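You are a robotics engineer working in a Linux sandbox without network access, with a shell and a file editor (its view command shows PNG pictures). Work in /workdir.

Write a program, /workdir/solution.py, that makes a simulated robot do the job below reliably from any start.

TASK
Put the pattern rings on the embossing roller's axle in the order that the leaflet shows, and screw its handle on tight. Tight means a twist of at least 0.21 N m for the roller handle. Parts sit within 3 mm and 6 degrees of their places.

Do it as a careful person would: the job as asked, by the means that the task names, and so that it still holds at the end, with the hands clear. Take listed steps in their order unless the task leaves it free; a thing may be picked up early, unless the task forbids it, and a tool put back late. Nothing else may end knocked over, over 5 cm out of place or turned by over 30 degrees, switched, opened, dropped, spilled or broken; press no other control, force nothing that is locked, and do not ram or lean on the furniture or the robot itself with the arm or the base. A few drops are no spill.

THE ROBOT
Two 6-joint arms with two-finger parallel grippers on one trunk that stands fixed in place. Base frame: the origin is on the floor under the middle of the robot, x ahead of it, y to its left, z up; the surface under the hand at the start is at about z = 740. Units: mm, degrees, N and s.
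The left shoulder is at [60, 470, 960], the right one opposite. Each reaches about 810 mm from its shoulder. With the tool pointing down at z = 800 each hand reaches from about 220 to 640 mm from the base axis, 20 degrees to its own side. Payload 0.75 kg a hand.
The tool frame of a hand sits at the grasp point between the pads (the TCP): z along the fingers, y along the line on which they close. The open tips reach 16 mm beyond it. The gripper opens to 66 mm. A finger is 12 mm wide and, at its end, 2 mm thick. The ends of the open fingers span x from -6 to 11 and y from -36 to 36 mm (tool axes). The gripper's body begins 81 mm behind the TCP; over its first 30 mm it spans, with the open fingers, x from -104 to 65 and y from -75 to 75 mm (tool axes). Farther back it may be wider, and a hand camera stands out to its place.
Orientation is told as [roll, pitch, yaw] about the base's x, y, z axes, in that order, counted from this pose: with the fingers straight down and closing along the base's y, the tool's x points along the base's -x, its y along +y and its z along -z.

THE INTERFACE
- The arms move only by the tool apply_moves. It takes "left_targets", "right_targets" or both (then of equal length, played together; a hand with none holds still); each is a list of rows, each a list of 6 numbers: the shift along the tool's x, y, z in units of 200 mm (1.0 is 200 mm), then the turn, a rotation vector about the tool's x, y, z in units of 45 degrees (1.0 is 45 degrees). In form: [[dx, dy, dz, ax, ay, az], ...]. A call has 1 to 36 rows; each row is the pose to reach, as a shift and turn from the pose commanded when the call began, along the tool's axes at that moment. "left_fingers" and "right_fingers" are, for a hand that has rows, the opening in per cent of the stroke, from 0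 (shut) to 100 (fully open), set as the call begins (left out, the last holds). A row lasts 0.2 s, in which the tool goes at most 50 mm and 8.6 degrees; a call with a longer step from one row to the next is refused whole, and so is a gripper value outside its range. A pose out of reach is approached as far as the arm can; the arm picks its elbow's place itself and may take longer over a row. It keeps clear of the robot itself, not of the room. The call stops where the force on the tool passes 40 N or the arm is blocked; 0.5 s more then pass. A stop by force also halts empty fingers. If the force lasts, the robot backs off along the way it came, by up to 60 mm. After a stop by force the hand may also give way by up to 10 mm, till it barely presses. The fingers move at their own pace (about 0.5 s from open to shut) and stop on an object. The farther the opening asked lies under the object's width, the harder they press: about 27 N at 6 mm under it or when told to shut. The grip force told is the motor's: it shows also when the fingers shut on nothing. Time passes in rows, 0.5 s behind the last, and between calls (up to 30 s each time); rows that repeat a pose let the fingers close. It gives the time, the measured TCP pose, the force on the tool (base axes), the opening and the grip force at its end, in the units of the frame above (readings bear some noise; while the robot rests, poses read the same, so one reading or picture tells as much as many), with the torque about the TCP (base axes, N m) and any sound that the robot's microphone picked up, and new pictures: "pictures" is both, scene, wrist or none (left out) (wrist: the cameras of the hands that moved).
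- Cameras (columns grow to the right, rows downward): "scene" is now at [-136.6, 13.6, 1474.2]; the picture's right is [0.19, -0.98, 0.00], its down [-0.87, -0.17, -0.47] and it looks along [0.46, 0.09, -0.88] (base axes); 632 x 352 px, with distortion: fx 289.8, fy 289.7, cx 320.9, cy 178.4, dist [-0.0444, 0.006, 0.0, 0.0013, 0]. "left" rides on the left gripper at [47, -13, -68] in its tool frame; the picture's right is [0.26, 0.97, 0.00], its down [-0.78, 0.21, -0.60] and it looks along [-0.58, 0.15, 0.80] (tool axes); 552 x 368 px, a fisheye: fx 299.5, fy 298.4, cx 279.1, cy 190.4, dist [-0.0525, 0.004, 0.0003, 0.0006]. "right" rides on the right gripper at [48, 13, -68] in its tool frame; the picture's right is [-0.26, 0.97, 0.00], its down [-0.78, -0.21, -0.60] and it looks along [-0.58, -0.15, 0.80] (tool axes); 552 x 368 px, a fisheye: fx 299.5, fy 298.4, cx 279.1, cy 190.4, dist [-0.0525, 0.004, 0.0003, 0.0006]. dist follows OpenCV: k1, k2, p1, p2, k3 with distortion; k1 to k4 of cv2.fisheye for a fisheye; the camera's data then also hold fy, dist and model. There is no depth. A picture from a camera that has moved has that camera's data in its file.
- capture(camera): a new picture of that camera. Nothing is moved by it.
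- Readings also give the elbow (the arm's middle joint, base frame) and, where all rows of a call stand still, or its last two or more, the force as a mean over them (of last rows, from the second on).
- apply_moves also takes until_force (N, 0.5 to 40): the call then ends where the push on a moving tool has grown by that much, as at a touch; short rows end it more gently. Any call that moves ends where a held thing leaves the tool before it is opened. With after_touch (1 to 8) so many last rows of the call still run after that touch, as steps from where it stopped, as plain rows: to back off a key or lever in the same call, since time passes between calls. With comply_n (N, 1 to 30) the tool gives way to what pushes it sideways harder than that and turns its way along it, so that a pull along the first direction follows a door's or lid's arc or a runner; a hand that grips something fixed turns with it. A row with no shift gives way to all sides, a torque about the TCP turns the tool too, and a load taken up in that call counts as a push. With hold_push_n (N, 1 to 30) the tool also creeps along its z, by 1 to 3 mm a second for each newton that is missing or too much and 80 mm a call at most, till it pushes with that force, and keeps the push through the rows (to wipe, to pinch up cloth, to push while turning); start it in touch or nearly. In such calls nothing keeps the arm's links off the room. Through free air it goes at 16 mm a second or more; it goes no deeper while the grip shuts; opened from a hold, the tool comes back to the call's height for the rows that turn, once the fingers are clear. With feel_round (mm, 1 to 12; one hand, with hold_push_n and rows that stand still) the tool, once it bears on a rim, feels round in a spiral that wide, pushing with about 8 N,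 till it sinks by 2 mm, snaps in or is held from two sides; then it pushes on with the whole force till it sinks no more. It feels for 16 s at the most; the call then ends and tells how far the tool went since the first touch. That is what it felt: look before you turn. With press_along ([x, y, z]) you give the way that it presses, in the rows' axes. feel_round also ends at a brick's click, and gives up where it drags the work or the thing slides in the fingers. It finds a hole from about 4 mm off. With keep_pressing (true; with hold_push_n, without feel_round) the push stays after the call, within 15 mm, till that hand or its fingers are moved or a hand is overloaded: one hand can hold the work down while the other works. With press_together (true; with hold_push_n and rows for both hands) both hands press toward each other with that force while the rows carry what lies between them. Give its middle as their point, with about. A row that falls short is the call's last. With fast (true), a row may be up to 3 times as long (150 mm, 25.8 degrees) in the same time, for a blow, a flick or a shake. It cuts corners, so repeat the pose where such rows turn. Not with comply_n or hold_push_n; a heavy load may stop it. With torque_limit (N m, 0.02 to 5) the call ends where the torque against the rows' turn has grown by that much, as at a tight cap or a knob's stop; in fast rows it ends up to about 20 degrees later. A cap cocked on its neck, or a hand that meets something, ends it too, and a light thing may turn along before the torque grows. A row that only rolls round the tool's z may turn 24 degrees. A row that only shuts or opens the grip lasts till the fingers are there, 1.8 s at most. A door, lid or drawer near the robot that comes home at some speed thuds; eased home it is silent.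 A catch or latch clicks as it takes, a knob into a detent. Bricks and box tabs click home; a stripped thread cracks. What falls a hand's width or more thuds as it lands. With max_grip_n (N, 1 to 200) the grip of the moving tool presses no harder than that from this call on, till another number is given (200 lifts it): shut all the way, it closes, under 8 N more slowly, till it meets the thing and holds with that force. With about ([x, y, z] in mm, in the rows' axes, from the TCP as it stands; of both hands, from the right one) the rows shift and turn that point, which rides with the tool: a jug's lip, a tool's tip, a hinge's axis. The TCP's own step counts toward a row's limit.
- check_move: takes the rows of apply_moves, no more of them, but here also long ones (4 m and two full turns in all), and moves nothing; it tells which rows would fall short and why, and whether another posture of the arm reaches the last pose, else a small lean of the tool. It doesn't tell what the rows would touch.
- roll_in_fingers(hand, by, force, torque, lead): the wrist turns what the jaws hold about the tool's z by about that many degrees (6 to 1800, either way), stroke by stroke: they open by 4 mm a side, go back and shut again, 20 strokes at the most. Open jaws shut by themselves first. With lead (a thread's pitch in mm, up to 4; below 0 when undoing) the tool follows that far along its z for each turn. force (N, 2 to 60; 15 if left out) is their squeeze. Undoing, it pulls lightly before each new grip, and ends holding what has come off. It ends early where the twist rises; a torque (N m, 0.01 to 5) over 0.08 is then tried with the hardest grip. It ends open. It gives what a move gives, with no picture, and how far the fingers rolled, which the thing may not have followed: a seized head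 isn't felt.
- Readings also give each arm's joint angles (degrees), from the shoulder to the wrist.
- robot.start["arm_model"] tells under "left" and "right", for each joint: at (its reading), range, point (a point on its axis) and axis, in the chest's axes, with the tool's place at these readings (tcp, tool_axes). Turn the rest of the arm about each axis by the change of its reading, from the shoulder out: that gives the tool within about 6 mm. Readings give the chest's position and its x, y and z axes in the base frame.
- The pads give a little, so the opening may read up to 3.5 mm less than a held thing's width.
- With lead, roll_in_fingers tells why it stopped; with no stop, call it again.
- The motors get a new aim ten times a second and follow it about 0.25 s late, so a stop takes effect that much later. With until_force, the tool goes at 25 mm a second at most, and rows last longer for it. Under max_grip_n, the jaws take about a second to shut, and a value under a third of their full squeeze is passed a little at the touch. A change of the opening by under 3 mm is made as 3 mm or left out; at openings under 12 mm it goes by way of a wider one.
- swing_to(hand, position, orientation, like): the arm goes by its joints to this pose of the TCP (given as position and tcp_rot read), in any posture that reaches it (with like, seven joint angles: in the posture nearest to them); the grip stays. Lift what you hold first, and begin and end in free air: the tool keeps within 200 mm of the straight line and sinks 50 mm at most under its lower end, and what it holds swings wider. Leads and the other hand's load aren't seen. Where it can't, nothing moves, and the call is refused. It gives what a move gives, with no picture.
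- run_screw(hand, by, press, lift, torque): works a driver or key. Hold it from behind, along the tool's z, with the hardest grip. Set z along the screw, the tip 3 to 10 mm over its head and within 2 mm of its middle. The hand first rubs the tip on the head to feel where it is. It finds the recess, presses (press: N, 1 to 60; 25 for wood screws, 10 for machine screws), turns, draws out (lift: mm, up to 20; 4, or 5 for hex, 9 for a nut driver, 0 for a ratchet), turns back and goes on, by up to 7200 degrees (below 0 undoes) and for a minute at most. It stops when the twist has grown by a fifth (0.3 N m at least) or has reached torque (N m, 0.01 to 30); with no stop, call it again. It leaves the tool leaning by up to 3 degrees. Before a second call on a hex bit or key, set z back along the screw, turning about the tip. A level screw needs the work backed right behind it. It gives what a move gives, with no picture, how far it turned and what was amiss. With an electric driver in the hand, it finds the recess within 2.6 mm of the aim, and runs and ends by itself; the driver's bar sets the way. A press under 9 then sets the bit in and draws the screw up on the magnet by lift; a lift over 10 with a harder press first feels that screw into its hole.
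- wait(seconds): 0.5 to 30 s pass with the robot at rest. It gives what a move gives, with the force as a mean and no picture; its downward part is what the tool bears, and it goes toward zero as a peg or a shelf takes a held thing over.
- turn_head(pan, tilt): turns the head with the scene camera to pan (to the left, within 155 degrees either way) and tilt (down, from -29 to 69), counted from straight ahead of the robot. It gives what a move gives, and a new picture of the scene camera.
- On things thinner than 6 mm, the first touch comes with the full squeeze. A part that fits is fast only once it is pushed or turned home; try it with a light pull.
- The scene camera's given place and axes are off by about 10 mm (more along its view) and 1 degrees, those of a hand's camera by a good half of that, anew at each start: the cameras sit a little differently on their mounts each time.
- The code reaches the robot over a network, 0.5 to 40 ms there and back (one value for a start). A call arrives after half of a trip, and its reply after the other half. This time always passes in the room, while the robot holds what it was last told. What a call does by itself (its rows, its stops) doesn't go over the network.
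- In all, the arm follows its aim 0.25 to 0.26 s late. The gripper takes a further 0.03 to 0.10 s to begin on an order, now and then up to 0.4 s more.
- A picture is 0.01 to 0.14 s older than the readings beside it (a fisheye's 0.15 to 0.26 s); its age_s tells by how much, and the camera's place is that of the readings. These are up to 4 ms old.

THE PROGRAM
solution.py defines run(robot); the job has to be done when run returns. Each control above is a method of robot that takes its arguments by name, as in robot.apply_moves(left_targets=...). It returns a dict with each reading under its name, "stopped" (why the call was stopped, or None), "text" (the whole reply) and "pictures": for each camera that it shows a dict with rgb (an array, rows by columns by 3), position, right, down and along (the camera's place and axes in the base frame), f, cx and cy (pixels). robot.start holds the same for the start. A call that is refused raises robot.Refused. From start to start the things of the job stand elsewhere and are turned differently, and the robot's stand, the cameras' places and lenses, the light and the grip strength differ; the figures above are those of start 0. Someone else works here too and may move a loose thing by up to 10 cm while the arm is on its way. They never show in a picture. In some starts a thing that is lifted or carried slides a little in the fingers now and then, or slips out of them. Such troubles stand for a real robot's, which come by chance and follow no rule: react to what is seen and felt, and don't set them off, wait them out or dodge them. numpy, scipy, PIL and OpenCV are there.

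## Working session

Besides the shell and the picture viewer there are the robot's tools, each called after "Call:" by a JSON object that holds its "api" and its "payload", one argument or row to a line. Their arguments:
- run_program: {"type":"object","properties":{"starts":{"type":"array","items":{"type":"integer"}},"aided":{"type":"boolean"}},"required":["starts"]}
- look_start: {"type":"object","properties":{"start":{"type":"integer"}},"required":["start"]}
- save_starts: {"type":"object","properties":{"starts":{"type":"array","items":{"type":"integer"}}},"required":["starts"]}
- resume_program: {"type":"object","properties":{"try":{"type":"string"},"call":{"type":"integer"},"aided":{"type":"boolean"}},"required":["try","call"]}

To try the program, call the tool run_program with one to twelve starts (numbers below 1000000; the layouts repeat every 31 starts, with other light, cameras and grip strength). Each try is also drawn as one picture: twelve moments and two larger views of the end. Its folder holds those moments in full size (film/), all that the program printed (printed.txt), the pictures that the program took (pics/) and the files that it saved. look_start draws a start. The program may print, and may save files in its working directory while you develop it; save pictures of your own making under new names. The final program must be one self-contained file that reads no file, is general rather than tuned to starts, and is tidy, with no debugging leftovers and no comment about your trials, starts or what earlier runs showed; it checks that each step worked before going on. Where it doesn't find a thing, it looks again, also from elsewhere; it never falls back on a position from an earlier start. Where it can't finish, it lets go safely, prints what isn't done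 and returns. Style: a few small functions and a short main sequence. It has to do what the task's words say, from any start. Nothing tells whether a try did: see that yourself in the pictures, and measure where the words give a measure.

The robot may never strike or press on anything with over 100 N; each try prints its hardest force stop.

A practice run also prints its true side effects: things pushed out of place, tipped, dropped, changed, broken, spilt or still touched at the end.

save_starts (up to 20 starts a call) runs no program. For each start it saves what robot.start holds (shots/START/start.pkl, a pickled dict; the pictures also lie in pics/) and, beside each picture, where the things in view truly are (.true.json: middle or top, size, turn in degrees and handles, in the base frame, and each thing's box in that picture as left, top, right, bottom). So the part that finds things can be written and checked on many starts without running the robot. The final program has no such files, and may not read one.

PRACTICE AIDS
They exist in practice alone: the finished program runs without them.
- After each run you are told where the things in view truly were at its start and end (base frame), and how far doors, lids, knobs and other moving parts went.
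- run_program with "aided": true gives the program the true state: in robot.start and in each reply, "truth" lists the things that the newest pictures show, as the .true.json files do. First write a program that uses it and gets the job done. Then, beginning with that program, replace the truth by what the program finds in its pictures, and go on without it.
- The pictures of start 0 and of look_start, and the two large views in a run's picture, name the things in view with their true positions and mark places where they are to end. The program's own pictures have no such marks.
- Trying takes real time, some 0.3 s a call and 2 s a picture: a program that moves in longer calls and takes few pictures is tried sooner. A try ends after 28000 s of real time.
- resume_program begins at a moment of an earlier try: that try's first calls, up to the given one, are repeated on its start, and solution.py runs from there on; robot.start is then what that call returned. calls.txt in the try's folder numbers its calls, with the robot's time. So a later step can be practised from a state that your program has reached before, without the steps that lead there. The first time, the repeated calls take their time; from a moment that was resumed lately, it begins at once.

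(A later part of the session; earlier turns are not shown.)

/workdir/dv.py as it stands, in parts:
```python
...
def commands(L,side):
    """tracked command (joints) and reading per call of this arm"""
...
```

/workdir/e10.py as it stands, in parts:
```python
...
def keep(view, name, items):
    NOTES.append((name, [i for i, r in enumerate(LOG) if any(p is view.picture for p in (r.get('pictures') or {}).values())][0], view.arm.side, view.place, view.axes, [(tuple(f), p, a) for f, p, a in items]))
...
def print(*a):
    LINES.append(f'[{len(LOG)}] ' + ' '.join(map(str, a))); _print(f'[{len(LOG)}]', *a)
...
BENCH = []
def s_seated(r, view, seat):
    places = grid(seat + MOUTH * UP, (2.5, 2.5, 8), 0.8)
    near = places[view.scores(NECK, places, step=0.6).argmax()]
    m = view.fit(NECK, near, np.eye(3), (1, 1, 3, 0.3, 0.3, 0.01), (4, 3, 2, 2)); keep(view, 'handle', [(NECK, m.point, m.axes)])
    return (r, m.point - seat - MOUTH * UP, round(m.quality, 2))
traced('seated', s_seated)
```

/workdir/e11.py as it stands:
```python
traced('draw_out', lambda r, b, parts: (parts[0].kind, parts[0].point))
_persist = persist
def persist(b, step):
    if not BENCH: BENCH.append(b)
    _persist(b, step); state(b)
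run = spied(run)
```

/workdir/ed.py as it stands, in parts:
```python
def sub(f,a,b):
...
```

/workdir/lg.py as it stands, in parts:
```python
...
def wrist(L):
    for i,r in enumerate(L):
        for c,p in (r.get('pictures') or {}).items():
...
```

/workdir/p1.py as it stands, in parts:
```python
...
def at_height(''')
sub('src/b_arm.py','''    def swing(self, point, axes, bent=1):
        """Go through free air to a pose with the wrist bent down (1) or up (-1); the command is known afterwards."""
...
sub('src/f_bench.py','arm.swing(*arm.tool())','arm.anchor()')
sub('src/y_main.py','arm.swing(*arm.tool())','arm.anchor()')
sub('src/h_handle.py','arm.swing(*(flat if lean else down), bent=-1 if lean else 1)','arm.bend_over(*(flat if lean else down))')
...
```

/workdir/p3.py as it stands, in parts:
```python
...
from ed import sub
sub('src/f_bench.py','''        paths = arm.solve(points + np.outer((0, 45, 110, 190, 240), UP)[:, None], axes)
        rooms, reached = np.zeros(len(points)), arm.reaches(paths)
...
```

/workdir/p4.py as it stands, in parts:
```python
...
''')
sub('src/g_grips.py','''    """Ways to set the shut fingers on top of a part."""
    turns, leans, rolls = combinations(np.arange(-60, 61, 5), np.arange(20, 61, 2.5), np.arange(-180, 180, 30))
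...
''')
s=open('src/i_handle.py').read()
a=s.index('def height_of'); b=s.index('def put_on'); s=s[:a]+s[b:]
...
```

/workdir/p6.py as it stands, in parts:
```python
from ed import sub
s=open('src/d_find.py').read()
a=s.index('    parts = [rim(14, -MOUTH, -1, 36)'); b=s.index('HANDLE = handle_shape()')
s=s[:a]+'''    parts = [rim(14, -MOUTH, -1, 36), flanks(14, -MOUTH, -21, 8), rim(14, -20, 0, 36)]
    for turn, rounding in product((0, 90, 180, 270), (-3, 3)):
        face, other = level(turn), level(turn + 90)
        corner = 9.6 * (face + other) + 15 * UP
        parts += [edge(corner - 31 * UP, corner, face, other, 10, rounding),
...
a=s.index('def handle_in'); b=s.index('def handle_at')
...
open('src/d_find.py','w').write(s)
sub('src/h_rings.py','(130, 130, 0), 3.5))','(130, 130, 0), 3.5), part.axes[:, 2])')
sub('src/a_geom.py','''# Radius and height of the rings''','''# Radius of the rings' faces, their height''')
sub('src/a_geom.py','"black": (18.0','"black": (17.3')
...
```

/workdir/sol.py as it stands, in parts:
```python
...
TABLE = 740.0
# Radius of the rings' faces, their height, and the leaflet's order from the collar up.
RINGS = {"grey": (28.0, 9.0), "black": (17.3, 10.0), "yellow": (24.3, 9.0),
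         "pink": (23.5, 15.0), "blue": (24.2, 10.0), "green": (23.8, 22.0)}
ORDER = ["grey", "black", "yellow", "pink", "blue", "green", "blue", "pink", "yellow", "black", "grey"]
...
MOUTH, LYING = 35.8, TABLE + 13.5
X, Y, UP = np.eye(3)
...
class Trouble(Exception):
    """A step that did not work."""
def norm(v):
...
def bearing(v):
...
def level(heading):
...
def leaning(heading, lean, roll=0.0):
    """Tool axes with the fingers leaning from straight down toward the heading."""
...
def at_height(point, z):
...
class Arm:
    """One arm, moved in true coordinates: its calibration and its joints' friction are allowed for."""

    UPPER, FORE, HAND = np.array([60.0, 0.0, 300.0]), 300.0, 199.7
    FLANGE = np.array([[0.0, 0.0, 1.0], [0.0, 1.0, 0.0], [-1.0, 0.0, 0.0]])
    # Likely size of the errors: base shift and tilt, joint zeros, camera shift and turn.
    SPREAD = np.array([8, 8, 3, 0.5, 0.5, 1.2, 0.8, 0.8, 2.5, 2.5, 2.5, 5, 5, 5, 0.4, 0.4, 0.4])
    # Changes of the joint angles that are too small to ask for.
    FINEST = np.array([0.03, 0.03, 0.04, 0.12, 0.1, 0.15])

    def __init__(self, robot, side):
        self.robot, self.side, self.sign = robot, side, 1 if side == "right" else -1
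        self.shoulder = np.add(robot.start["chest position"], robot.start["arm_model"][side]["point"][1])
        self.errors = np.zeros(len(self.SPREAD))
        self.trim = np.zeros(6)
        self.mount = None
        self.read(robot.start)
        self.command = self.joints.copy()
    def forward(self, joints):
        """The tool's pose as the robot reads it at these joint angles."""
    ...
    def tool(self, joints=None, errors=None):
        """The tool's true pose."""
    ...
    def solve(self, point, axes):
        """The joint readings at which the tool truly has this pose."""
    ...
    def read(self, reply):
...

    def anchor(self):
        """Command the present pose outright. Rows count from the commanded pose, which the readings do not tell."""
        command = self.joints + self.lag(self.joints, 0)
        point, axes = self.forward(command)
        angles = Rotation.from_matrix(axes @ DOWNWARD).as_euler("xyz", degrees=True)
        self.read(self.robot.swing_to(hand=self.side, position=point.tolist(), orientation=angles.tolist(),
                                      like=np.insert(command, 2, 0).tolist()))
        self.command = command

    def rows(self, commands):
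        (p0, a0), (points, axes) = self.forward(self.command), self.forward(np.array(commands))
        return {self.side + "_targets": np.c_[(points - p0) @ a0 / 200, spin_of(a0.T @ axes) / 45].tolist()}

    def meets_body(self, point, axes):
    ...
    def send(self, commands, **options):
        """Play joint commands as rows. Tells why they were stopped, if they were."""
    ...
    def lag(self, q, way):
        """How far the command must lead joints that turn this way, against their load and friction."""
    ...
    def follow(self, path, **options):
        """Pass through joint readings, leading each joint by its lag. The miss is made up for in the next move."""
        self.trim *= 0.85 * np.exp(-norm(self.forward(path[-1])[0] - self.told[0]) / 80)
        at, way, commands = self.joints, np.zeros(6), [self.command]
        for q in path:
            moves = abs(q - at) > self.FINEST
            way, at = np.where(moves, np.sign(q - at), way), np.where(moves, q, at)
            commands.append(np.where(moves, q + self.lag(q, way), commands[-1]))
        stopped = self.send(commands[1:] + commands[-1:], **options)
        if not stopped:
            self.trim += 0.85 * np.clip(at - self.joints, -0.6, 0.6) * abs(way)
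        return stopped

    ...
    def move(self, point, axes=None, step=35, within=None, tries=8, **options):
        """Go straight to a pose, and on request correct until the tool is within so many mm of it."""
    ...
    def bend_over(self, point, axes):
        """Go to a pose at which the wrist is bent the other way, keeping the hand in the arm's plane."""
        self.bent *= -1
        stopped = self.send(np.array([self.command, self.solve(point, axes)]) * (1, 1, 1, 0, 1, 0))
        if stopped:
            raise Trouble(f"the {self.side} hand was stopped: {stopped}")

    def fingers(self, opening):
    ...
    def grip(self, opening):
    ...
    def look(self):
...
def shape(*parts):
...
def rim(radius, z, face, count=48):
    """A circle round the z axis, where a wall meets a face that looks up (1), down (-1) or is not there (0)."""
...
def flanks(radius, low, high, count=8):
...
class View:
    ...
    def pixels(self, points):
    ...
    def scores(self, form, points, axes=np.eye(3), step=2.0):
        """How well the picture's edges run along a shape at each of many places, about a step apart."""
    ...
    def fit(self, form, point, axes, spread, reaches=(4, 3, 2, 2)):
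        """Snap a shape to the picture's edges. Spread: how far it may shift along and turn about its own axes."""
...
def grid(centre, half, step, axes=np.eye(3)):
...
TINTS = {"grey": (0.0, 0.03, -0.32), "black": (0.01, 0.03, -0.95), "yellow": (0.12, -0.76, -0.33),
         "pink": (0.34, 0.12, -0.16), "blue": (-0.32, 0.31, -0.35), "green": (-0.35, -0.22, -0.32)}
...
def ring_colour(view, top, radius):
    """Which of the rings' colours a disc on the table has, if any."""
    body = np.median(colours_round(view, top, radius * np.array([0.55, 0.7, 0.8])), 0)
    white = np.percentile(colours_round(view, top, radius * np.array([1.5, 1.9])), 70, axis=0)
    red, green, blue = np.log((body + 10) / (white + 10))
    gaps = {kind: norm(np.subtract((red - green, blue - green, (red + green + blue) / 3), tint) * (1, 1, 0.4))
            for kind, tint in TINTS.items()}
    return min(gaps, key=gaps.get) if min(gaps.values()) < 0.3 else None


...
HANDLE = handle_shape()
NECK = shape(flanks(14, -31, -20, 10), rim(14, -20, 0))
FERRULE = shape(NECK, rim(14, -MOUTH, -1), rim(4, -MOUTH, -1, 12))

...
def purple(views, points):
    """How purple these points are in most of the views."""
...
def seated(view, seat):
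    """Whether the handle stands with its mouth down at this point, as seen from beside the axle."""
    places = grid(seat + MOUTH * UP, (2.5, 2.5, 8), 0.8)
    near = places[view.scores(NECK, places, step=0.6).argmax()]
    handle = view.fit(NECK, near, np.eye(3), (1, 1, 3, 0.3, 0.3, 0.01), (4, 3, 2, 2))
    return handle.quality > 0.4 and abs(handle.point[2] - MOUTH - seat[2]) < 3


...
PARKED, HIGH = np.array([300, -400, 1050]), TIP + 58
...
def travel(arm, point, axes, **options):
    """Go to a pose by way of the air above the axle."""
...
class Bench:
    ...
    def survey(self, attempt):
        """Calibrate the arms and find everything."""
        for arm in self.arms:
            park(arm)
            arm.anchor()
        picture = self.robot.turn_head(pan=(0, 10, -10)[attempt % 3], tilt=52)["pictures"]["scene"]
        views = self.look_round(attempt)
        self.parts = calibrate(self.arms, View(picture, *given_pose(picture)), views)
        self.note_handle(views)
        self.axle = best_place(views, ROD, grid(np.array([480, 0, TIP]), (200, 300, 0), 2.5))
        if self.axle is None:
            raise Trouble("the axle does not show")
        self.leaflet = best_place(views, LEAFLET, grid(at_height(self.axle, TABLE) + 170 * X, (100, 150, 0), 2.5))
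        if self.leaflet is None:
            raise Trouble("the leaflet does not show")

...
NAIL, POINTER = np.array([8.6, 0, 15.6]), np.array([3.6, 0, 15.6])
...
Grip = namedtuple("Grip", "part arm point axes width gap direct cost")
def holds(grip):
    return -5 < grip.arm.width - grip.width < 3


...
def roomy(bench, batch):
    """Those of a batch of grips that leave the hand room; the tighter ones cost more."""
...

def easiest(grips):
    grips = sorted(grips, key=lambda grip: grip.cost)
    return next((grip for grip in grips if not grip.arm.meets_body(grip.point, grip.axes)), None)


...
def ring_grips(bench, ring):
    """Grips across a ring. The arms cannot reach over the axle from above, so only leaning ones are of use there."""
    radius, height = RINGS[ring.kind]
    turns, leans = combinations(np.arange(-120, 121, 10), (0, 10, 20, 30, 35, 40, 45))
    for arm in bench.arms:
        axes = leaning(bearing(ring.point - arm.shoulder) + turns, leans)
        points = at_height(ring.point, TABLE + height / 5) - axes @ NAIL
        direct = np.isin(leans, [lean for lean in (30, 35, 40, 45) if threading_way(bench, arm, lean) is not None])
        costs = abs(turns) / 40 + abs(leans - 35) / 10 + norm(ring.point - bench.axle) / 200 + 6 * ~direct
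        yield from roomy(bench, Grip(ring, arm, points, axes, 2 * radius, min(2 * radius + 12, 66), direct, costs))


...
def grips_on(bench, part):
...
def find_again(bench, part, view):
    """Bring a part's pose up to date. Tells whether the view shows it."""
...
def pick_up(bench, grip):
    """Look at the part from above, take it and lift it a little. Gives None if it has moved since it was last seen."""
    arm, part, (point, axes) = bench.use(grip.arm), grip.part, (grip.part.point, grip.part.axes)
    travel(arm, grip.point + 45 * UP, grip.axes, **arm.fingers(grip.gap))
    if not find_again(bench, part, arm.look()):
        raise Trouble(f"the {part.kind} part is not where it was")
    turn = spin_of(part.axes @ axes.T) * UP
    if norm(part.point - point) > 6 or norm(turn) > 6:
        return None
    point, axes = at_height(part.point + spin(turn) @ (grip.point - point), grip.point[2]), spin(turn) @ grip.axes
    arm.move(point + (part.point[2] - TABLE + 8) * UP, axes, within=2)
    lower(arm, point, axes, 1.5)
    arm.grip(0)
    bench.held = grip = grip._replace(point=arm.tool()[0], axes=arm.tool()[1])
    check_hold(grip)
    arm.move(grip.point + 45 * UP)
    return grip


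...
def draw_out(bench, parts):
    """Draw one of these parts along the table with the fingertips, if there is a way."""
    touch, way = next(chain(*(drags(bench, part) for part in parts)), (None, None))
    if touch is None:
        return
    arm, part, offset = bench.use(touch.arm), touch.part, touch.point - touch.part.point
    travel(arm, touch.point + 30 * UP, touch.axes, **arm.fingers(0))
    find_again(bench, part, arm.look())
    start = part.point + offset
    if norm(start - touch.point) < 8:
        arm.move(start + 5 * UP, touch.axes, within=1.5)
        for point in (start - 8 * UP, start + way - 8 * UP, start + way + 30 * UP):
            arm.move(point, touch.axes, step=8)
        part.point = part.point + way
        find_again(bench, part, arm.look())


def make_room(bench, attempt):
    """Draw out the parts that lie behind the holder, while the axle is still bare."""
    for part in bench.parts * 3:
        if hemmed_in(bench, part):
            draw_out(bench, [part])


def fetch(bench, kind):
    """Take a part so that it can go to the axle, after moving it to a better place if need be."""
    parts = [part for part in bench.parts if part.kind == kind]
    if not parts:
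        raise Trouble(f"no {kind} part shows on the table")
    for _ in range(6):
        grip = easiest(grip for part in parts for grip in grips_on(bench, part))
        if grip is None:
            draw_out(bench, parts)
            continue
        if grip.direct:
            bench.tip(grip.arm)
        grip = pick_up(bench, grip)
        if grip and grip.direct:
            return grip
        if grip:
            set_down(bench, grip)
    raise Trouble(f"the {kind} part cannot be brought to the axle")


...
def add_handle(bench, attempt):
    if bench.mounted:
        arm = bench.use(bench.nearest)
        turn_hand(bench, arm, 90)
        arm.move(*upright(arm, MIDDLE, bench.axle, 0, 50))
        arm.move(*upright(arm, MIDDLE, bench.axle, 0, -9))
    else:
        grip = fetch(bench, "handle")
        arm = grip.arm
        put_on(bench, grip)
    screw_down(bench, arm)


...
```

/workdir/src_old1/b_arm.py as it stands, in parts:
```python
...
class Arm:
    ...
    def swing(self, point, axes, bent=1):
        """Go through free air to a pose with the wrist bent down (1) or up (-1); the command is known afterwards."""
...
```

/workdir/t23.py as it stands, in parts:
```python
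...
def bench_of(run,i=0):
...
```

```bash
cd /workdir; cp -r src src_old2; cat > p7.py <<'E'
from ed import sub
sub('src/a_geom.py','''RINGS = {"grey": (28.0, 9.0), "black": (17.3, 10.0), "yellow": (24.3, 9.0),
         "pink": (23.5, 15.0), "blue": (24.2, 10.0), "green": (23.8, 22.0)}''','''RINGS = {"grey": (27.85, 9.0), "black": (17.0, 10.0), "yellow": (23.8, 9.0),
         "pink": (23.3, 15.0), "blue": (23.4, 10.0), "green": (23.45, 22.0)}''')
sub('src/a_geom.py',"# Radius of the rings' faces, their height, and the leaflet's order from the collar up.","# Each ring's face radius and height, and the leaflet's order from the collar up.")
sub('src/g_grips.py','''        yield from roomy(bench, Grip(ring, arm, points, axes, 2 * radius, min(2 * radius + 12, 66), direct, costs))''','''        yield from roomy(bench, Grip(ring, arm, points, axes, 2 * radius, min(2 * radius + 13, 66), direct, costs))''')
sub('src/g_grips.py','-5 < grip.arm.width - grip.width < 3','-5 < grip.arm.width - grip.width < 4')
sub('src/d_find.py','''NECK = shape(flanks(14, -31, -20, 10), rim(14, -20, 0))
FERRULE = shape(NECK, rim(14, -MOUTH, -1), rim(4, -MOUTH, -1, 12))''','''FERRULE = shape(flanks(14, -31, -20, 10), rim(14, -20, 0), rim(14, -MOUTH, -1), rim(4, -MOUTH, -1, 12))''')
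sub('src/d_find.py','''    """Whether the handle stands with its mouth down at this point, as seen from beside the axle."""
    places = grid(seat + MOUTH * UP, (2.5, 2.5, 8), 0.8)
    near = places[view.scores(NECK, places, step=0.6).argmax()]
    handle = view.fit(NECK, near, np.eye(3), (1, 1, 3, 0.3, 0.3, 0.01), (4, 3, 2, 2))
    return handle.quality > 0.4 and abs(handle.point[2] - MOUTH - seat[2]) < 3
''','''    """Whether the standing handle is down at this point, going by where its purple grip begins."""
    near_side = seat + 14 * level(bearing(view.place - seat) + np.arange(-30, 31, 10))
    return purple([view], near_side + (MOUTH - 16) * UP).mean() > 0.05
''')
sub('src/d_find.py','''    """Which of the rings' colours a disc on the table has, if any."""''','''    """Which of the rings of about this radius a disc on the table is by its colour, if any."""''')
sub('src/d_find.py','''            for kind, tint in TINTS.items()}''','''            for kind, tint in TINTS.items() if abs(RINGS[kind][0] - radius) < 8}''')
sub('src/b_arm.py','''    def anchor(self):
        """Command the present pose outright. Rows count from the commanded pose, which the readings do not tell."""
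        command = self.joints + self.lag(self.joints, 0)
''','''    def swing(self, joints):
        """Command joint angles outright. Rows count from the commanded pose, which the readings do not tell."""
        command = joints + self.lag(joints, 0)
''')
sub('src/b_arm.py','''        self.command = command

''','''        self.command = command
        if self.reply["stopped"]:
            self.command = self.joints.copy()
            raise Trouble(f"the {self.side} hand was stopped: {self.reply['stopped']}")

''')
sub('src/b_arm.py','''        """Go to a pose at which the wrist is bent the other way, keeping the hand in the arm's plane."""
        self.bent *= -1
        stopped = self.send(np.array([self.command, self.solve(point, axes)]) * (1, 1, 1, 0, 1, 0))
        if stopped:
            raise Trouble(f"the {self.side} hand was stopped: {stopped}")
''','''        """Swing to a pose in the arm's plane at which the wrist is bent the other way."""
        for joints in np.linspace(self.joints, self.solve(point, axes) * (1, 1, 1, 0, -1, 0), 3)[1:]:
            self.swing(joints)
''')
sub('src/f_bench.py','arm.anchor()','arm.swing(arm.joints)')
sub('src/y_main.py','arm.anchor()','arm.swing(arm.joints)')
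sub('e10.py','''def s_seated(r, view, seat):
    places = grid(seat + MOUTH * UP, (2.5, 2.5, 8), 0.8)
    near = places[view.scores(NECK, places, step=0.6).argmax()]
    m = view.fit(NECK, near, np.eye(3), (1, 1, 3, 0.3, 0.3, 0.01), (4, 3, 2, 2)); keep(view, 'handle', [(NECK, m.point, m.axes)])
    return (r, m.point - seat - MOUTH * UP, round(m.quality, 2))
''','''def s_seated(r, view, seat):
    out = level(bearing(view.place - seat) + np.arange(-30, 31, 10)) * 14
    return (r, [int(100 * purple([view], seat + out + h * UP).mean()) for h in range(14, 24)])
''')
E
python3 p7.py; OUT=sol.py ./build.sh; cat t20.py | head -30; cat > t39.py <<'E'
from t23 import *
for run in ('028_start58','028_start61','027_start31','027_start43'):
    L,S,arms,view,b=bench_of(run,0)
    for side,arm in arms.items():
        if norm(arm.shoulder-b.axle)>700: continue
        heading = bearing(b.axle - arm.shoulder)
        down, flat = ((at_height(b.axle - back * level(heading), HIGH + 40), leaning(heading, angle)) for back, angle in ((150, 0), (90, 90)))
        arm.bent=1; qd=arm.solve(*down); qf=arm.solve(*flat)*(1,1,1,0,-1,0)
        zs=arm.forward(np.linspace(qd,qf,11))[0][:,2]
        print(run,side,qd.round(),qf.round(),((qd+qf)/2).round(),zs.round())
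# hover heights: top pixel of the ring
L,S,arms,view,b=bench_of('028_start54',0)
for side,arm in arms.items():
  v=view([i for i,r,c,p in wrist(L) if c==side][0])
  for kind in ('grey','green','black'):
    R,h=RINGS[kind]
    for lean in (0,20,35,45):
        out=[]
        for rise in (25,30,35,40,45):
            ax=leaning(0,lean); top=np.array([500,0,TABLE+h]); p=at_height(top,TABLE+h/5+rise)-ax@NAIL
            v.place,v.axes=p+ax@(arm.mount[0]+arm.errors[11:14]),ax@arm.mount[1]
            px=v.pixels(top+R*level(np.arange(0,360,10.))); out.append((int(px[:,1].min()),int(px[:,1].max())))
        print(side,kind,lean,out)
  break
E
python3 t39.py
```

```text
from dv import *
def restored(run, i=-1):
    L=load(run); S=[n for n in pickle.load(open(f'runs/{run}/notes.pkl','rb')) if n[0]=='state'][i][2]
    arms={c:Arm(Fake(L[0]),c) for c in('left','right')}
    for a,e,m in zip(arms.values(),S['errors'],S['mounts']): a.errors,a.mount=e,m
    def view(i):
        r=L[i]; c=[c for c in r['pictures'] if c!='scene'][0]; a=arms[c]; a.read(r); v=View(r['pictures'][c],*a.camera(),a); v.tool=a.tool(); return v
    return L,S,arms,view
if __name__=='__main__':
    L,S,arms,view=restored('018_start6'); ims=[]
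    for i in (12,23,31):
        v=view(i); p,a=v.tool; hp,ha=p+a@S['held'][0],a@S['held'][1]
        F=shape(HANDLE,rim(4,-MOUTH,0,16),rim(14,-18,0,36))
        m=v.fit(F,hp,ha,(3,3,3,3,3,1),(12,8,5,3,2,2)); print((m.point-hp)@a, spin_of(m.axes@ha.T)@a, m.quality)
        ims.append(overlay(v,[(F,m.point,m.axes),(flanks(4,-11,-1,10),S['tips']['right'],np.eye(3))],2.6,((270,135),260,360)))
    montage(ims,'v/a.png',3,1)
028_start58 left [52. 27. 56.  1. 98. -0.] [ 52.  12. 119.   0. -42.  -0.] [52. 20. 88.  1. 28. -0.] [1040. 1021. 1007.  998.  993.  993.  996. 1003. 1014. 1026. 1041.]
028_start58 right [49. 13. 78. -0. 89. -1.] [ 49.   3. 133.   0. -46.  -0.] [ 49.   8. 105.  -0.  22.  -0.] [1040. 1020. 1005.  996.  991.  990.  994. 1001. 1011. 1024. 1039.]
028_start61 left [46. 23. 62.  4. 93. -5.] [ 46.  10. 123.   0. -41.  -0.] [46. 16. 92.  2. 26. -2.] [1043. 1025. 1011. 1002.  996.  995.  997. 1003. 1012. 1023. 1036.]
028_start61 right [ 48.  30.  51.   0. 100.  -0.] [ 48.  14. 117.   0. -42.   0.] [48. 22. 84.  0. 29. -0.] [1039. 1020. 1006.  997.  993.  992.  996. 1003. 1014. 1027. 1042.]
027_start31 left [53. 27. 56. -0. 97. -3.] [ 53.  12. 120.  -0. -41.   0.] [53. 20. 88. -0. 28. -2.] [1038. 1019. 1005.  996.  990.  989.  992.  999. 1008. 1020. 1034.]
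027_start31 right [49. 13. 77. -0. 90. -0.] [ 49.   3. 133.  -0. -45.   0.] [ 49.   8. 105.  -0.  22.  -0.] [1038. 1018. 1004.  994.  988.  987.  991.  998. 1008. 1021. 1035.]
027_start43 left [45. 24. 60.  4. 95. -2.] [ 45.  11. 122.   0. -43.  -0.] [45. 18. 91.  2. 26. -1.] [1041. 1022. 1008.  998.  993.  993.  996. 1003. 1013. 1025. 1040.]
027_start43 right [50. 29. 53. -3. 97.  2.] [ 50.  14. 118.  -0. -40.   0.] [50. 21. 85. -1. 28.  1.] [1039. 1021. 1007.  998.  992.  991.  994. 1000. 1008. 1020. 1033.]
left grey 0 [(37, 175), (36, 168), (34, 162), (33, 156), (31, 151)]
left grey 20 [(27, 149), (21, 141), (16, 133), (11, 125), (6, 118)]
left grey 35 [(27, 131), (17, 121), (7, 111), (0, 102), (-7, 94)]
left grey 45 [(30, 119), (17, 108), (5, 98), (-5, 88), (-14, 79)]
left green 0 [(55, 180), (52, 173), (49, 166), (47, 160), (45, 154)]
left green 20 [(56, 162), (47, 152), (40, 143), (34, 134), (28, 126)]
left green 35 [(63, 147), (50, 136), (39, 126), (29, 116), (19, 106)]
left green 45 [(71, 138), (56, 126), (42, 115), (29, 104), (16, 94)]
left black 0 [(67, 153), (64, 146), (62, 141), (59, 136), (57, 131)]
left black 20 [(58, 132), (51, 124), (44, 116), (38, 108), (32, 101)]
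left black 35 [(55, 118), (45, 107), (35, 98), (26, 88), (17, 80)]
left black 45 [(56, 109), (43, 97), (31, 87), (20, 76), (10, 66)]
```

```bash
cd /workdir; cat > p8.py <<'E'
from ed import sub
sub('src/h_rings.py','''    travel(arm, grip.point + 45 * UP, grip.axes, **arm.fingers(grip.gap))
''','''    travel(arm, grip.point + (45 if part.kind == "handle" else 32) * UP, grip.axes, **arm.fingers(grip.gap))
''')
sub('src/h_rings.py','''        for point in (start - 8 * UP, start + way - 8 * UP, start + way + 30 * UP):
            arm.move(point, touch.axes, step=8)
        part.point = part.point + way
        find_again(bench, part, arm.look())
''','''        arm.follow(list(arm.solve(start - 7 * UP + np.outer(np.linspace(-0.2, 1, 18).clip(0), way), touch.axes)))
        end = arm.tool()[0]
        arm.move(end + 35 * UP, touch.axes, step=15)
        part.point = at_height(end - offset, part.point[2])
        find_again(bench, part, arm.look())
''')
sub('src/h_rings.py','bench.parts * 3','bench.parts * 5')
sub('src/h_rings.py','def fetch(bench, kind):','def fetch(bench, kind, attempt):')
sub('src/h_rings.py','easiest(grip for part in parts for grip in grips_on(bench, part))','easiest((grip for part in parts for grip in grips_on(bench, part)), attempt)')
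sub('src/h_rings.py','fetch(bench, kind)\n','fetch(bench, kind, attempt)\n')
sub('src/i_handle.py','fetch(bench, "handle")','fetch(bench, "handle", attempt)')
sub('src/g_grips.py','''def easiest(grips):
    grips = sorted(grips, key=lambda grip: grip.cost)
''','''def easiest(grips, attempt=0):
    """The least awkward grip that clears the robot's body. After a mishap the choice is varied a little."""
    chance = np.random.default_rng(attempt)
    grips = sorted(grips, key=lambda grip: grip.cost + 3 * bool(attempt) * chance.random())
''')
sub('src/b_arm.py','''            commands.append(np.where(moves, q + self.lag(q, way), commands[-1]))
''','''            commands.append(np.where(moves, np.minimum(q + self.lag(q, way), self.HIGHEST), commands[-1]))
''')
sub('src/b_arm.py','''    # Changes of the joint angles that are too small to ask for.
    FINEST = np.array([0.03, 0.03, 0.04, 0.12, 0.1, 0.15])
''','''    # Changes of the joint angles that are too small to ask for, and the largest angles that may be asked for.
    FINEST, HIGHEST = np.array([[0.03, 0.03, 0.04, 0.12, 0.1, 0.15], [174, 69.8, 177, 174, 125, 174]])
''')
E
python3 p8.py; OUT=sol.py ./build.sh; python3 -c "
from t23 import *
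L,S,arms,view,b=bench_of('028_start33',0); a=arms['right']; a.read(L[32])
print(a.solve(np.array([600,30,760])+np.outer(np.linspace(-0.2, 1, 18).clip(0), [-50,-50,0]), leaning(40,30)).round(1))
"; ./build.sh spy.py e10.py e11.py
```

```text
[[43.7 73.9 26.1 -2.9 50.6  5.9]
 [43.7 73.9 26.1 -2.9 50.6  5.9]
 [43.7 73.9 26.1 -2.9 50.6  5.9]
 [43.7 73.9 26.1 -2.9 50.6  5.9]
 [43.7 73.9 26.1 -2.9 50.6  5.9]
 [43.7 73.9 26.1 -2.9 50.6  5.9]
 [43.6 73.9 26.1 -2.9 50.5  5.8]
 [43.6 73.9 26.1 -2.9 50.5  5.8]
 [43.6 74.  26.1 -2.9 50.5  5.8]
 [43.6 74.  26.1 -2.9 50.5  5.8]
 [43.6 74.  26.1 -2.9 50.5  5.8]
 [43.6 72.5 29.2 -2.9 48.9  5.8]
 [43.6 69.9 34.4 -3.  46.2  6. ]
 [43.5 67.9 38.7 -3.1 44.1  6.1]
 [43.5 66.  42.4 -3.2 42.2  6.1]
 [43.5 64.4 45.7 -3.2 40.5  6.2]
 [43.5 63.  48.7 -3.3 38.9  6.3]
 [43.5 61.6 51.5 -3.4 37.5  6.4]]
```

Call:
{"api": "run_program", "payload": {
  "starts": [64,85,86,89,3,4]
}}

```text
start 64: the program ran to its end; ended at 1248 s after 644 calls; force stops 0; side effects: none; picture: runs/031_start64/film.png
truly, at the start (base frame, mm): guide ring middle [335.0, 230.0, 744.0], turned 3.0 degrees; spacer ring middle [454.0, 26.0, 745.0], turned -38.0 degrees; fluted ring middle [612.0, 33.0, 744.0], turned 95.0 degrees; ribbed ring middle [328.0, 71.0, 747.0], turned -81.0 degrees; beaded ring middle [587.0, 265.0, 745.0], turned -21.0 degrees; quilted ring middle [569.0, 164.0, 751.0], turned -80.0 degrees; beaded ring middle [594.0, -84.0, 745.0], turned 64.0 degrees; ribbed ring middle [496.0, 250.0, 747.0], turned 166.0 degrees; fluted ring middle [414.0, 147.0, 744.0], turned -162.0 degrees; spacer ring middle [463.0, -92.0, 745.0], turned -27.0 degrees; guide ring middle [701.0, -226.0, 744.0], turned 16.0 degrees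; roller handle middle [377.0, -175.0, 754.0], turned -10.0 degrees; roller axle middle [540.0, 60.0, 845.0], turned -90.0 degrees; pink macaron box inner wall middle [462.0, -338.0, 741.0], turned to 0.0 degrees (shut 90.0, open 0.0); pink macaron box right front ear middle [366.0, -391.0, 741.0], turned to -0.0 degrees (shut 90.0, open 0.0); pink macaron box wall top middle [462.0, -365.0, 741.0], turned to -0.0 degrees (shut 90.0, open 0.0)
truly, at the end (base frame, mm): guide ring middle [540.0, 60.0, 806.0], turned 22.0 degrees; spacer ring middle [540.0, 60.0, 916.0], turned -22.0 degrees; fluted ring middle [540.0, 60.0, 906.0], turned 112.0 degrees; ribbed ring middle [540.0, 60.0, 894.0], turned -47.0 degrees; beaded ring middle [540.0, 61.0, 850.0], turned -42.0 degrees; quilted ring middle [540.0, 60.0, 866.0], turned -82.0 degrees; beaded ring middle [540.0, 60.0, 882.0], turned 93.0 degrees; ribbed ring middle [540.0, 60.0, 837.0], turned 171.0 degrees; fluted ring middle [540.0, 60.0, 825.0], turned -147.0 degrees; guide ring middle [540.0, 61.0, 925.0], turned 51.0 degrees; roller handle middle [540.0, 60.0, 957.0], turned 85.0 degrees; sugar rose middle [392.0, 510.0, 781.0], turned -90.0 degrees; heart topper middle [444.0, 535.0, 796.0], turned -90.0 degrees; pink macaron box right front ear middle [366.0, -391.0, 741.0], turned to -0.0 degrees (shut 90.0, open 0.0); sugar rose middle [392.0, 560.0, 781.0], turned -90.0 degrees; pink macaron box right side middle [366.0, -493.0, 741.0], turned to -0.0 degrees (shut 90.0, open 0.0)
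truly, parts that move: pink macaron box inner wall turns from 90 (shut) to 0 (open) degrees: 0 at the start, 0 to 0 on the way, 0 at the end; pink macaron box right front ear turns from 90 (shut) to 0 (open) degrees: -0 at the start, -0 to -0 on the way, -0 at the end; pink macaron box wall top turns from 90 (shut) to 0 (open) degrees: -0 at the start, -0 to -0 on the way, -0 at the end; pink macaron box right side turns from 90 (shut) to 0 (open) degrees: -0 at the start, -0 to -0 on the way, -0 at the end; pink macaron box front wall turns from 90 (shut) to 0 (open) degrees: -0 at the start, -0 to -0 on the way, -0 at the end; pink macaron box left front ear turns from 90 (shut) to 0 (open) degrees: -0 at the start, -0 to -0 on the way, -0 at the end
[286] Trying again: the yellow part cannot be brought to the axle
[369] Trying again: the yellow part cannot be brought to the axle
[634] The rings are on the axle and the handle is tight.

start 85: the program ran to its end; ended at 790 s after 426 calls; force stops 0; side effects: none; picture: runs/031_start85/film.png
truly, at the start (base frame, mm): guide ring middle [337.0, 195.0, 744.0], turned 1.0 degrees; spacer ring middle [308.0, 74.0, 745.0], turned 164.0 degrees; fluted ring middle [245.0, -10.0, 744.0], turned 120.0 degrees; ribbed ring middle [411.0, -213.0, 747.0], turned -16.0 degrees; beaded ring middle [553.0, 255.0, 745.0], turned -156.0 degrees; quilted ring middle [345.0, -9.0, 751.0], turned -28.0 degrees; beaded ring middle [232.0, 107.0, 745.0], turned -23.0 degrees; ribbed ring middle [473.0, 115.0, 747.0], turned 100.0 degrees; fluted ring middle [456.0, -79.0, 744.0], turned -161.0 degrees; spacer ring middle [509.0, 16.0, 745.0], turned 109.0 degrees; guide ring middle [316.0, -217.0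, 744.0], turned -74.0 degrees; roller handle middle [456.0, -283.0, 754.0], turned -22.0 degrees; roller axle middle [440.0, 10.0, 845.0], turned -90.0 degrees; leaflet middle [667.0, -34.0, 873.0], turned -89.0 degrees; sugar rose middle [292.0, 460.0, 781.0], turned -90.0 degrees; short pillar middle [396.0, 460.0, 796.0], turned -90.0 degrees
truly, at the end (base frame, mm): guide ring middle [440.0, 10.0, 806.0], turned 14.0 degrees; fluted ring middle [440.0, 10.0, 906.0], turned 73.0 degrees; ribbed ring middle [440.0, 10.0, 894.0], turned 27.0 degrees; beaded ring middle [440.0, 11.0, 850.0], turned -164.0 degrees; quilted ring middle [440.0, 11.0, 866.0], turned -21.0 degrees; beaded ring middle [440.0, 10.0, 882.0], turned -90.0 degrees; ribbed ring middle [440.0, 10.0, 837.0], turned 88.0 degrees; fluted ring middle [440.0, 10.0, 825.0], turned -174.0 degrees; spacer ring middle [440.0, 10.0, 916.0], turned 142.0 degrees; guide ring middle [440.0, 10.0, 925.0], turned -57.0 degrees; roller handle middle [440.0, 10.0, 957.0], turned -160.0 degrees; heart topper middle [344.0, 485.0, 796.0], turned -90.0 degrees; sugar rose middle [292.0, 460.0, 781.0], turned -90.0 degrees; short pillar middle [396.0, 460.0, 796.0], turned -90.0 degrees; sugar rose middle [292.0, 510.0, 781.0], turned -90.0 degrees; short pillar middle [396.0, 510.0, 796.0], turned -90.0 degrees
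truly, parts that move: pink macaron box right front ear turns from 90 (shut) to 0 (open) degrees: -0 at the start, -0 to -0 on the way, -0 at the end; pink macaron box wall top turns from 90 (shut) to 0 (open) degrees: -0 at the start, -0 to -0 on the way, -0 at the end; pink macaron box inner wall turns from 90 (shut) to 0 (open) degrees: 0 at the start, 0 to 0 on the way, 0 at the end; pink macaron box front wall turns from 90 (shut) to 0 (open) degrees: -0 at the start, -0 to -0 on the way, -0 at the end; pink macaron box left front ear turns from 90 (shut) to 0 (open) degrees: -0 at the start, -0 to -0 on the way, -0 at the end
[416] The rings are on the axle and the handle is tight.

start 86: the program ran to its end; ended at 795 s after 449 calls; force stops 0; side effects: none; picture: runs/031_start86/film.png
truly, at the start (base frame, mm): guide ring middle [326.0, 142.0, 744.0], turned -78.0 degrees; spacer ring middle [251.0, 137.0, 745.0], turned 72.0 degrees; fluted ring middle [591.0, 224.0, 744.0], turned 86.0 degrees; ribbed ring middle [365.0, -300.0, 747.0], turned 38.0 degrees; beaded ring middle [499.0, -46.0, 745.0], turned -104.0 degrees; quilted ring middle [295.0, -27.0, 751.0], turned 157.0 degrees; beaded ring middle [374.0, -4.0, 745.0], turned 20.0 degrees; ribbed ring middle [433.0, 95.0, 747.0], turned -103.0 degrees; fluted ring middle [359.0, -105.0, 744.0], turned 99.0 degrees; spacer ring middle [475.0, -160.0, 745.0], turned 35.0 degrees; guide ring middle [269.0, -227.0, 744.0], turned 129.0 degrees; roller handle middle [545.0, -208.0, 754.0], turned 175.0 degrees; roller axle middle [440.0, -40.0, 845.0], turned -90.0 degrees; pink macaron box inner wall middle [362.0, -438.0, 741.0], turned to 0.0 degrees (shut 90.0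, open 0.0); pink macaron box wall top middle [362.0, -465.0, 741.0], turned to -0.0 degrees (shut 90.0, open 0.0); pink macaron box front wall middle [362.0, -493.0, 741.0], turned to -0.0 degrees (shut 90.0, open 0.0)
truly, at the end (base frame, mm): guide ring middle [439.0, -40.0, 806.0], turned -97.0 degrees; fluted ring middle [440.0, -40.0, 906.0], turned 65.0 degrees; ribbed ring middle [440.0, -40.0, 894.0], turned 77.0 degrees; beaded ring middle [440.0, -40.0, 850.0], turned -94.0 degrees; quilted ring middle [439.0, -40.0, 866.0], turned 167.0 degrees; beaded ring middle [439.0, -40.0, 882.0], turned 20.0 degrees; ribbed ring middle [440.0, -40.0, 837.0], turned -94.0 degrees; fluted ring middle [440.0, -40.0, 825.0], turned 97.0 degrees; spacer ring middle [440.0, -40.0, 816.0], turned 65.0 degrees; guide ring middle [440.0, -40.0, 925.0], turned 87.0 degrees; roller handle middle [440.0, -40.0, 957.0], turned 174.0 degrees; heart topper middle [344.0, 435.0, 796.0], turned -90.0 degrees; sugar rose middle [292.0, 410.0, 781.0], turned -90.0 degrees; sugar rose middle [292.0, 460.0, 781.0], turned -90.0 degrees; short pillar middle [396.0, 410.0, 796.0], turned -90.0 degrees; short pillar middle [396.0, 460.0, 796.0], turned -90.0 degrees
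truly, parts that move: pink macaron box inner wall turns from 90 (shut) to 0 (open) degrees: 0 at the start, 0 to 0 on the way, 0 at the end; pink macaron box wall top turns from 90 (shut) to 0 (open) degrees: -0 at the start, -0 to -0 on the way, -0 at the end; pink macaron box front wall turns from 90 (shut) to 0 (open) degrees: -0 at the start, -0 to -0 on the way, -0 at the end; pink macaron box right front ear turns from 90 (shut) to 0 (open) degrees: -0 at the start, -0 to -0 on the way, -0 at the end; pink macaron box left front ear turns from 90 (shut) to 0 (open) degrees: -0 at the start, -0 to -0 on the way, -0 at the end
[439] The rings are on the axle and the handle is tight.

start 89: the program ran to its end; ended at 1057 s after 531 calls; force stops 0; side effects: none; picture: runs/031_start89/film.png
truly, at the start (base frame, mm): guide ring middle [332.0, -79.0, 744.0], turned 12.0 degrees; spacer ring middle [276.0, 65.0, 745.0], turned -167.0 degrees; fluted ring middle [249.0, -172.0, 744.0], turned 11.0 degrees; ribbed ring middle [319.0, -310.0, 747.0], turned 131.0 degrees; beaded ring middle [465.0, 186.0, 745.0], turned 72.0 degrees; quilted ring middle [359.0, 49.0, 751.0], turned -142.0 degrees; beaded ring middle [355.0, -223.0, 745.0], turned -80.0 degrees; ribbed ring middle [376.0, 138.0, 747.0], turned -126.0 degrees; fluted ring middle [540.0, -287.0, 744.0], turned 3.0 degrees; spacer ring middle [263.0, 156.0, 745.0], turned -143.0 degrees; guide ring middle [427.0, -307.0, 744.0], turned -170.0 degrees; roller handle middle [528.0, -60.0, 754.0], turned 50.0 degrees; roller axle middle [440.0, -40.0, 845.0], turned -90.0 degrees; pink macaron box inner wall middle [362.0, -438.0, 741.0], turned to 0.0 degrees (shut 90.0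, open 0.0); pink macaron box wall top middle [362.0, -465.0, 741.0], turned to -0.0 degrees (shut 90.0, open 0.0); pink macaron box front wall middle [362.0, -493.0, 741.0], turned to -0.0 degrees (shut 90.0, open 0.0)
truly, at the end (base frame, mm): guide ring middle [440.0, -40.0, 806.0], turned 21.0 degrees; spacer ring middle [440.0, -40.0, 816.0], turned 152.0 degrees; fluted ring middle [440.0, -40.0, 906.0], turned 69.0 degrees; ribbed ring middle [440.0, -40.0, 894.0], turned 165.0 degrees; beaded ring middle [440.0, -40.0, 882.0], turned 75.0 degrees; quilted ring middle [440.0, -41.0, 866.0], turned -152.0 degrees; beaded ring middle [440.0, -40.0, 850.0], turned -55.0 degrees; ribbed ring middle [440.0, -40.0, 837.0], turned -147.0 degrees; fluted ring middle [440.0, -40.0, 825.0], turned 48.0 degrees; guide ring middle [440.0, -40.0, 925.0], turned -128.0 degrees; roller handle middle [440.0, -40.0, 957.0], turned -77.0 degrees; heart topper middle [344.0, 435.0, 796.0], turned -90.0 degrees; sugar rose middle [292.0, 410.0, 781.0], turned -90.0 degrees; sugar rose middle [292.0, 460.0, 781.0], turned -90.0 degrees; short pillar middle [396.0, 410.0, 796.0], turned -90.0 degrees; short pillar middle [396.0, 460.0, 796.0], turned -90.0 degrees
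truly, parts that move: pink macaron box inner wall turns from 90 (shut) to 0 (open) degrees: 0 at the start, 0 to 0 on the way, 0 at the end; pink macaron box wall top turns from 90 (shut) to 0 (open) degrees: -0 at the start, -0 to -0 on the way, -0 at the end; pink macaron box front wall turns from 90 (shut) to 0 (open) degrees: -0 at the start, -0 to -0 on the way, -0 at the end; pink macaron box right front ear turns from 90 (shut) to 0 (open) degrees: -0 at the start, -0 to -0 on the way, -0 at the end; pink macaron box left front ear turns from 90 (shut) to 0 (open) degrees: -0 at the start, -0 to -0 on the way, -0 at the end
[324] Trying again: the right hand was stopped: stopped in row 4 (right hand): the held thing left the tool; the commanded pose is now the measured one
[376] Trying again: the hand met something on its way down
[521] The rings are on the axle and the handle is tight.

start 3: the program ran to its end; ended at 510 s after 316 calls; force stops 0; side effects: rol handle is still touched; picture: runs/031_start3/film.png
truly, at the start (base frame, mm): guide ring middle [406.0, 77.0, 744.0], turned -64.0 degrees; spacer ring middle [526.0, -304.0, 745.0], turned 147.0 degrees; fluted ring middle [570.0, -19.0, 744.0], turned -58.0 degrees; ribbed ring middle [328.0, -126.0, 747.0], turned -105.0 degrees; beaded ring middle [511.0, 196.0, 745.0], turned 87.0 degrees; quilted ring middle [428.0, 204.0, 751.0], turned -71.0 degrees; beaded ring middle [449.0, -229.0, 745.0], turned 13.0 degrees; ribbed ring middle [307.0, 21.0, 747.0], turned -63.0 degrees; fluted ring middle [424.0, -22.0, 744.0], turned -139.0 degrees; spacer ring middle [580.0, 198.0, 745.0], turned -168.0 degrees; guide ring middle [572.0, 122.0, 744.0], turned -78.0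 degrees; roller handle middle [531.0, -121.0, 754.0], turned -32.0 degrees; roller axle middle [490.0, 10.0, 845.0], turned -90.0 degrees; sugar rose middle [342.0, 460.0, 781.0], turned -90.0 degrees; short pillar middle [446.0, 460.0, 796.0], turned -90.0 degrees; heart topper middle [394.0, 485.0, 796.0], turned -90.0 degrees
truly, at the end (base frame, mm): guide ring middle [490.0, 10.0, 806.0], turned -72.0 degrees; spacer ring middle [490.0, 10.0, 915.0], turned -166.0 degrees; fluted ring middle [490.0, 10.0, 825.0], turned -49.0 degrees; ribbed ring middle [490.0, 10.0, 837.0], turned -88.0 degrees; beaded ring middle [490.0, 10.0, 849.0], turned 88.0 degrees; quilted ring middle [490.0, 10.0, 865.0], turned -62.0 degrees; beaded ring middle [490.0, 11.0, 881.0], turned 49.0 degrees; ribbed ring middle [490.0, 10.0, 894.0], turned -31.0 degrees; fluted ring middle [490.0, 10.0, 906.0], turned -132.0 degrees; guide ring middle [490.0, 10.0, 925.0], turned -91.0 degrees; roller handle middle [532.0, -120.0, 802.0], turned -67.0 degrees; roller axle middle [490.0, 10.0, 845.0], turned -90.0 degrees; leaflet middle [739.0, -30.0, 873.0], turned -92.0 degrees; sugar rose middle [342.0, 460.0, 781.0], turned -90.0 degrees; heart topper middle [394.0, 485.0, 796.0], turned -90.0 degrees; sugar rose middle [342.0, 510.0, 781.0], turned -90.0 degrees
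truly, parts that move: pink macaron box right front ear turns from 90 (shut) to 0 (open) degrees: -0 at the start, -0 to -0 on the way, -0 at the end; pink macaron box inner wall turns from 90 (shut) to 0 (open) degrees: 0 at the start, 0 to 0 on the way, 0 at the end; pink macaron box wall top turns from 90 (shut) to 0 (open) degrees: -0 at the start, -0 to -0 on the way, -0 at the end; pink macaron box front wall turns from 90 (shut) to 0 (open) degrees: -0 at the start, -0 to -0 on the way, -0 at the end; pink macaron box left front ear turns from 90 (shut) to 0 (open) degrees: -0 at the start, -0 to -0 on the way, -0 at the end
solution.py:1288: RuntimeWarning: invalid value encountered in arccos
  traced('pick_up', lambda r, b, g: (g.part.kind, g.arm.side, g.direct, round(g.cost, 1), 'lean', round(np.degrees(np.arccos(-g.axes[2, 2]))), 'shift', r and (r.point - g.point)[:2], 'w', g.arm.width))
[317]  in run
    persist(bench, step)
    ~~~~~~~^^^^^^^^^^^^^
  File "solution.py", line 1310, in persist
    _persist(b, step); state(b)
    ~~~~~~~~^^^^^^^^^
  File "solution.py", line 1227, in persist
    return step(bench, attempt)
  File "solution.py", line 1194, in add_handle
    grip = fetch(bench, "handle", attempt)
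  File "solution.py", line 1047, in fetch
    grip = pick_up(bench, grip)
  File "solution.py", line 1274, in g
    s = show(r, *a, **k)
  File "solution.py", line 1288, in <lambda>
    traced('pick_up', lambda r, b, g: (g.part.kind, g.arm.side, g.direct, round(g.cost, 1), 'lean', round(np.degrees(np.arccos(-g.axes[2, 2]))), 'shift', r and (r.point - g.point)[:2], 'w', g.arm.width))
                                                                                                    ~~~~~^^^^^^^^^^^^^^^^^^^^^^^^^^^^^^^^^^^^^^
ValueError: cannot convert float NaN to integer

start 4: the program ran to its end; ended at 751 s after 419 calls; force stops 0; side effects: none; picture: runs/031_start4/film.png
truly, at the start (base frame, mm): guide ring middle [563.0, -79.0, 744.0], turned 81.0 degrees; spacer ring middle [303.0, -8.0, 745.0], turned -176.0 degrees; fluted ring middle [375.0, -239.0, 744.0], turned -5.0 degrees; ribbed ring middle [283.0, -246.0, 747.0], turned 29.0 degrees; beaded ring middle [460.0, 65.0, 745.0], turned 17.0 degrees; quilted ring middle [433.0, -154.0, 751.0], turned -119.0 degrees; beaded ring middle [364.0, -323.0, 745.0], turned -99.0 degrees; ribbed ring middle [312.0, -147.0, 747.0], turned -140.0 degrees; fluted ring middle [418.0, -68.0, 744.0], turned -11.0 degrees; spacer ring middle [372.0, 65.0, 745.0], turned 99.0 degrees; guide ring middle [478.0, -303.0, 744.0], turned -76.0 degrees; roller handle middle [577.0, -231.0, 754.0], turned -49.0 degrees; pink macaron box inner wall middle [412.0, -488.0, 741.0], turned to 0.0 degrees (shut 90.0, open 0.0); roller axle middle [490.0, -90.0, 845.0], turned -90.0 degrees; pink macaron box wall top middle [412.0, -515.0, 741.0], turned to -0.0 degrees (shut 90.0, open 0.0); pink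 macaron box right front ear middle [316.0, -541.0, 741.0], turned to -0.0 degrees (shut 90.0, open 0.0)
truly, at the end (base frame, mm): guide ring middle [490.0, -90.0, 925.0], turned 20.0 degrees; spacer ring middle [490.0, -90.0, 916.0], turned 140.0 degrees; fluted ring middle [490.0, -90.0, 906.0], turned 17.0 degrees; ribbed ring middle [490.0, -90.0, 894.0], turned -18.0 degrees; beaded ring middle [490.0, -90.0, 850.0], turned 3.0 degrees; quilted ring middle [490.0, -89.0, 866.0], turned -99.0 degrees; beaded ring middle [490.0, -90.0, 882.0], turned -104.0 degrees; ribbed ring middle [490.0, -89.0, 837.0], turned -132.0 degrees; fluted ring middle [490.0, -89.0, 825.0], turned 0.0 degrees; spacer ring middle [490.0, -90.0, 816.0], turned 79.0 degrees; guide ring middle [489.0, -90.0, 806.0], turned -37.0 degrees; roller handle middle [490.0, -90.0, 957.0], turned 167.0 degrees; heart topper middle [394.0, 385.0, 796.0], turned -90.0 degrees; sugar rose middle [342.0, 410.0, 781.0], turned -90.0 degrees; sugar rose middle [342.0, 360.0, 781.0], turned -90.0 degrees; sugar rose middle [342.0, 460.0, 781.0], turned -90.0 degrees
truly, parts that move: pink macaron box inner wall turns from 90 (shut) to 0 (open) degrees: 0 at the start, 0 to 0 on the way, 0 at the end; pink macaron box wall top turns from 90 (shut) to 0 (open) degrees: -0 at the start, -0 to -0 on the way, -0 at the end; pink macaron box right front ear turns from 90 (shut) to 0 (open) degrees: -0 at the start, -0 to -0 on the way, -0 at the end; pink macaron box front wall turns from 90 (shut) to 0 (open) degrees: -0 at the start, -0 to -0 on the way, -0 at the end; pink macaron box left front ear turns from 90 (shut) to 0 (open) degrees: -0 at the start, -0 to -0 on the way, -0 at the end
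[409] The rings are on the axle and the handle is tight.
```

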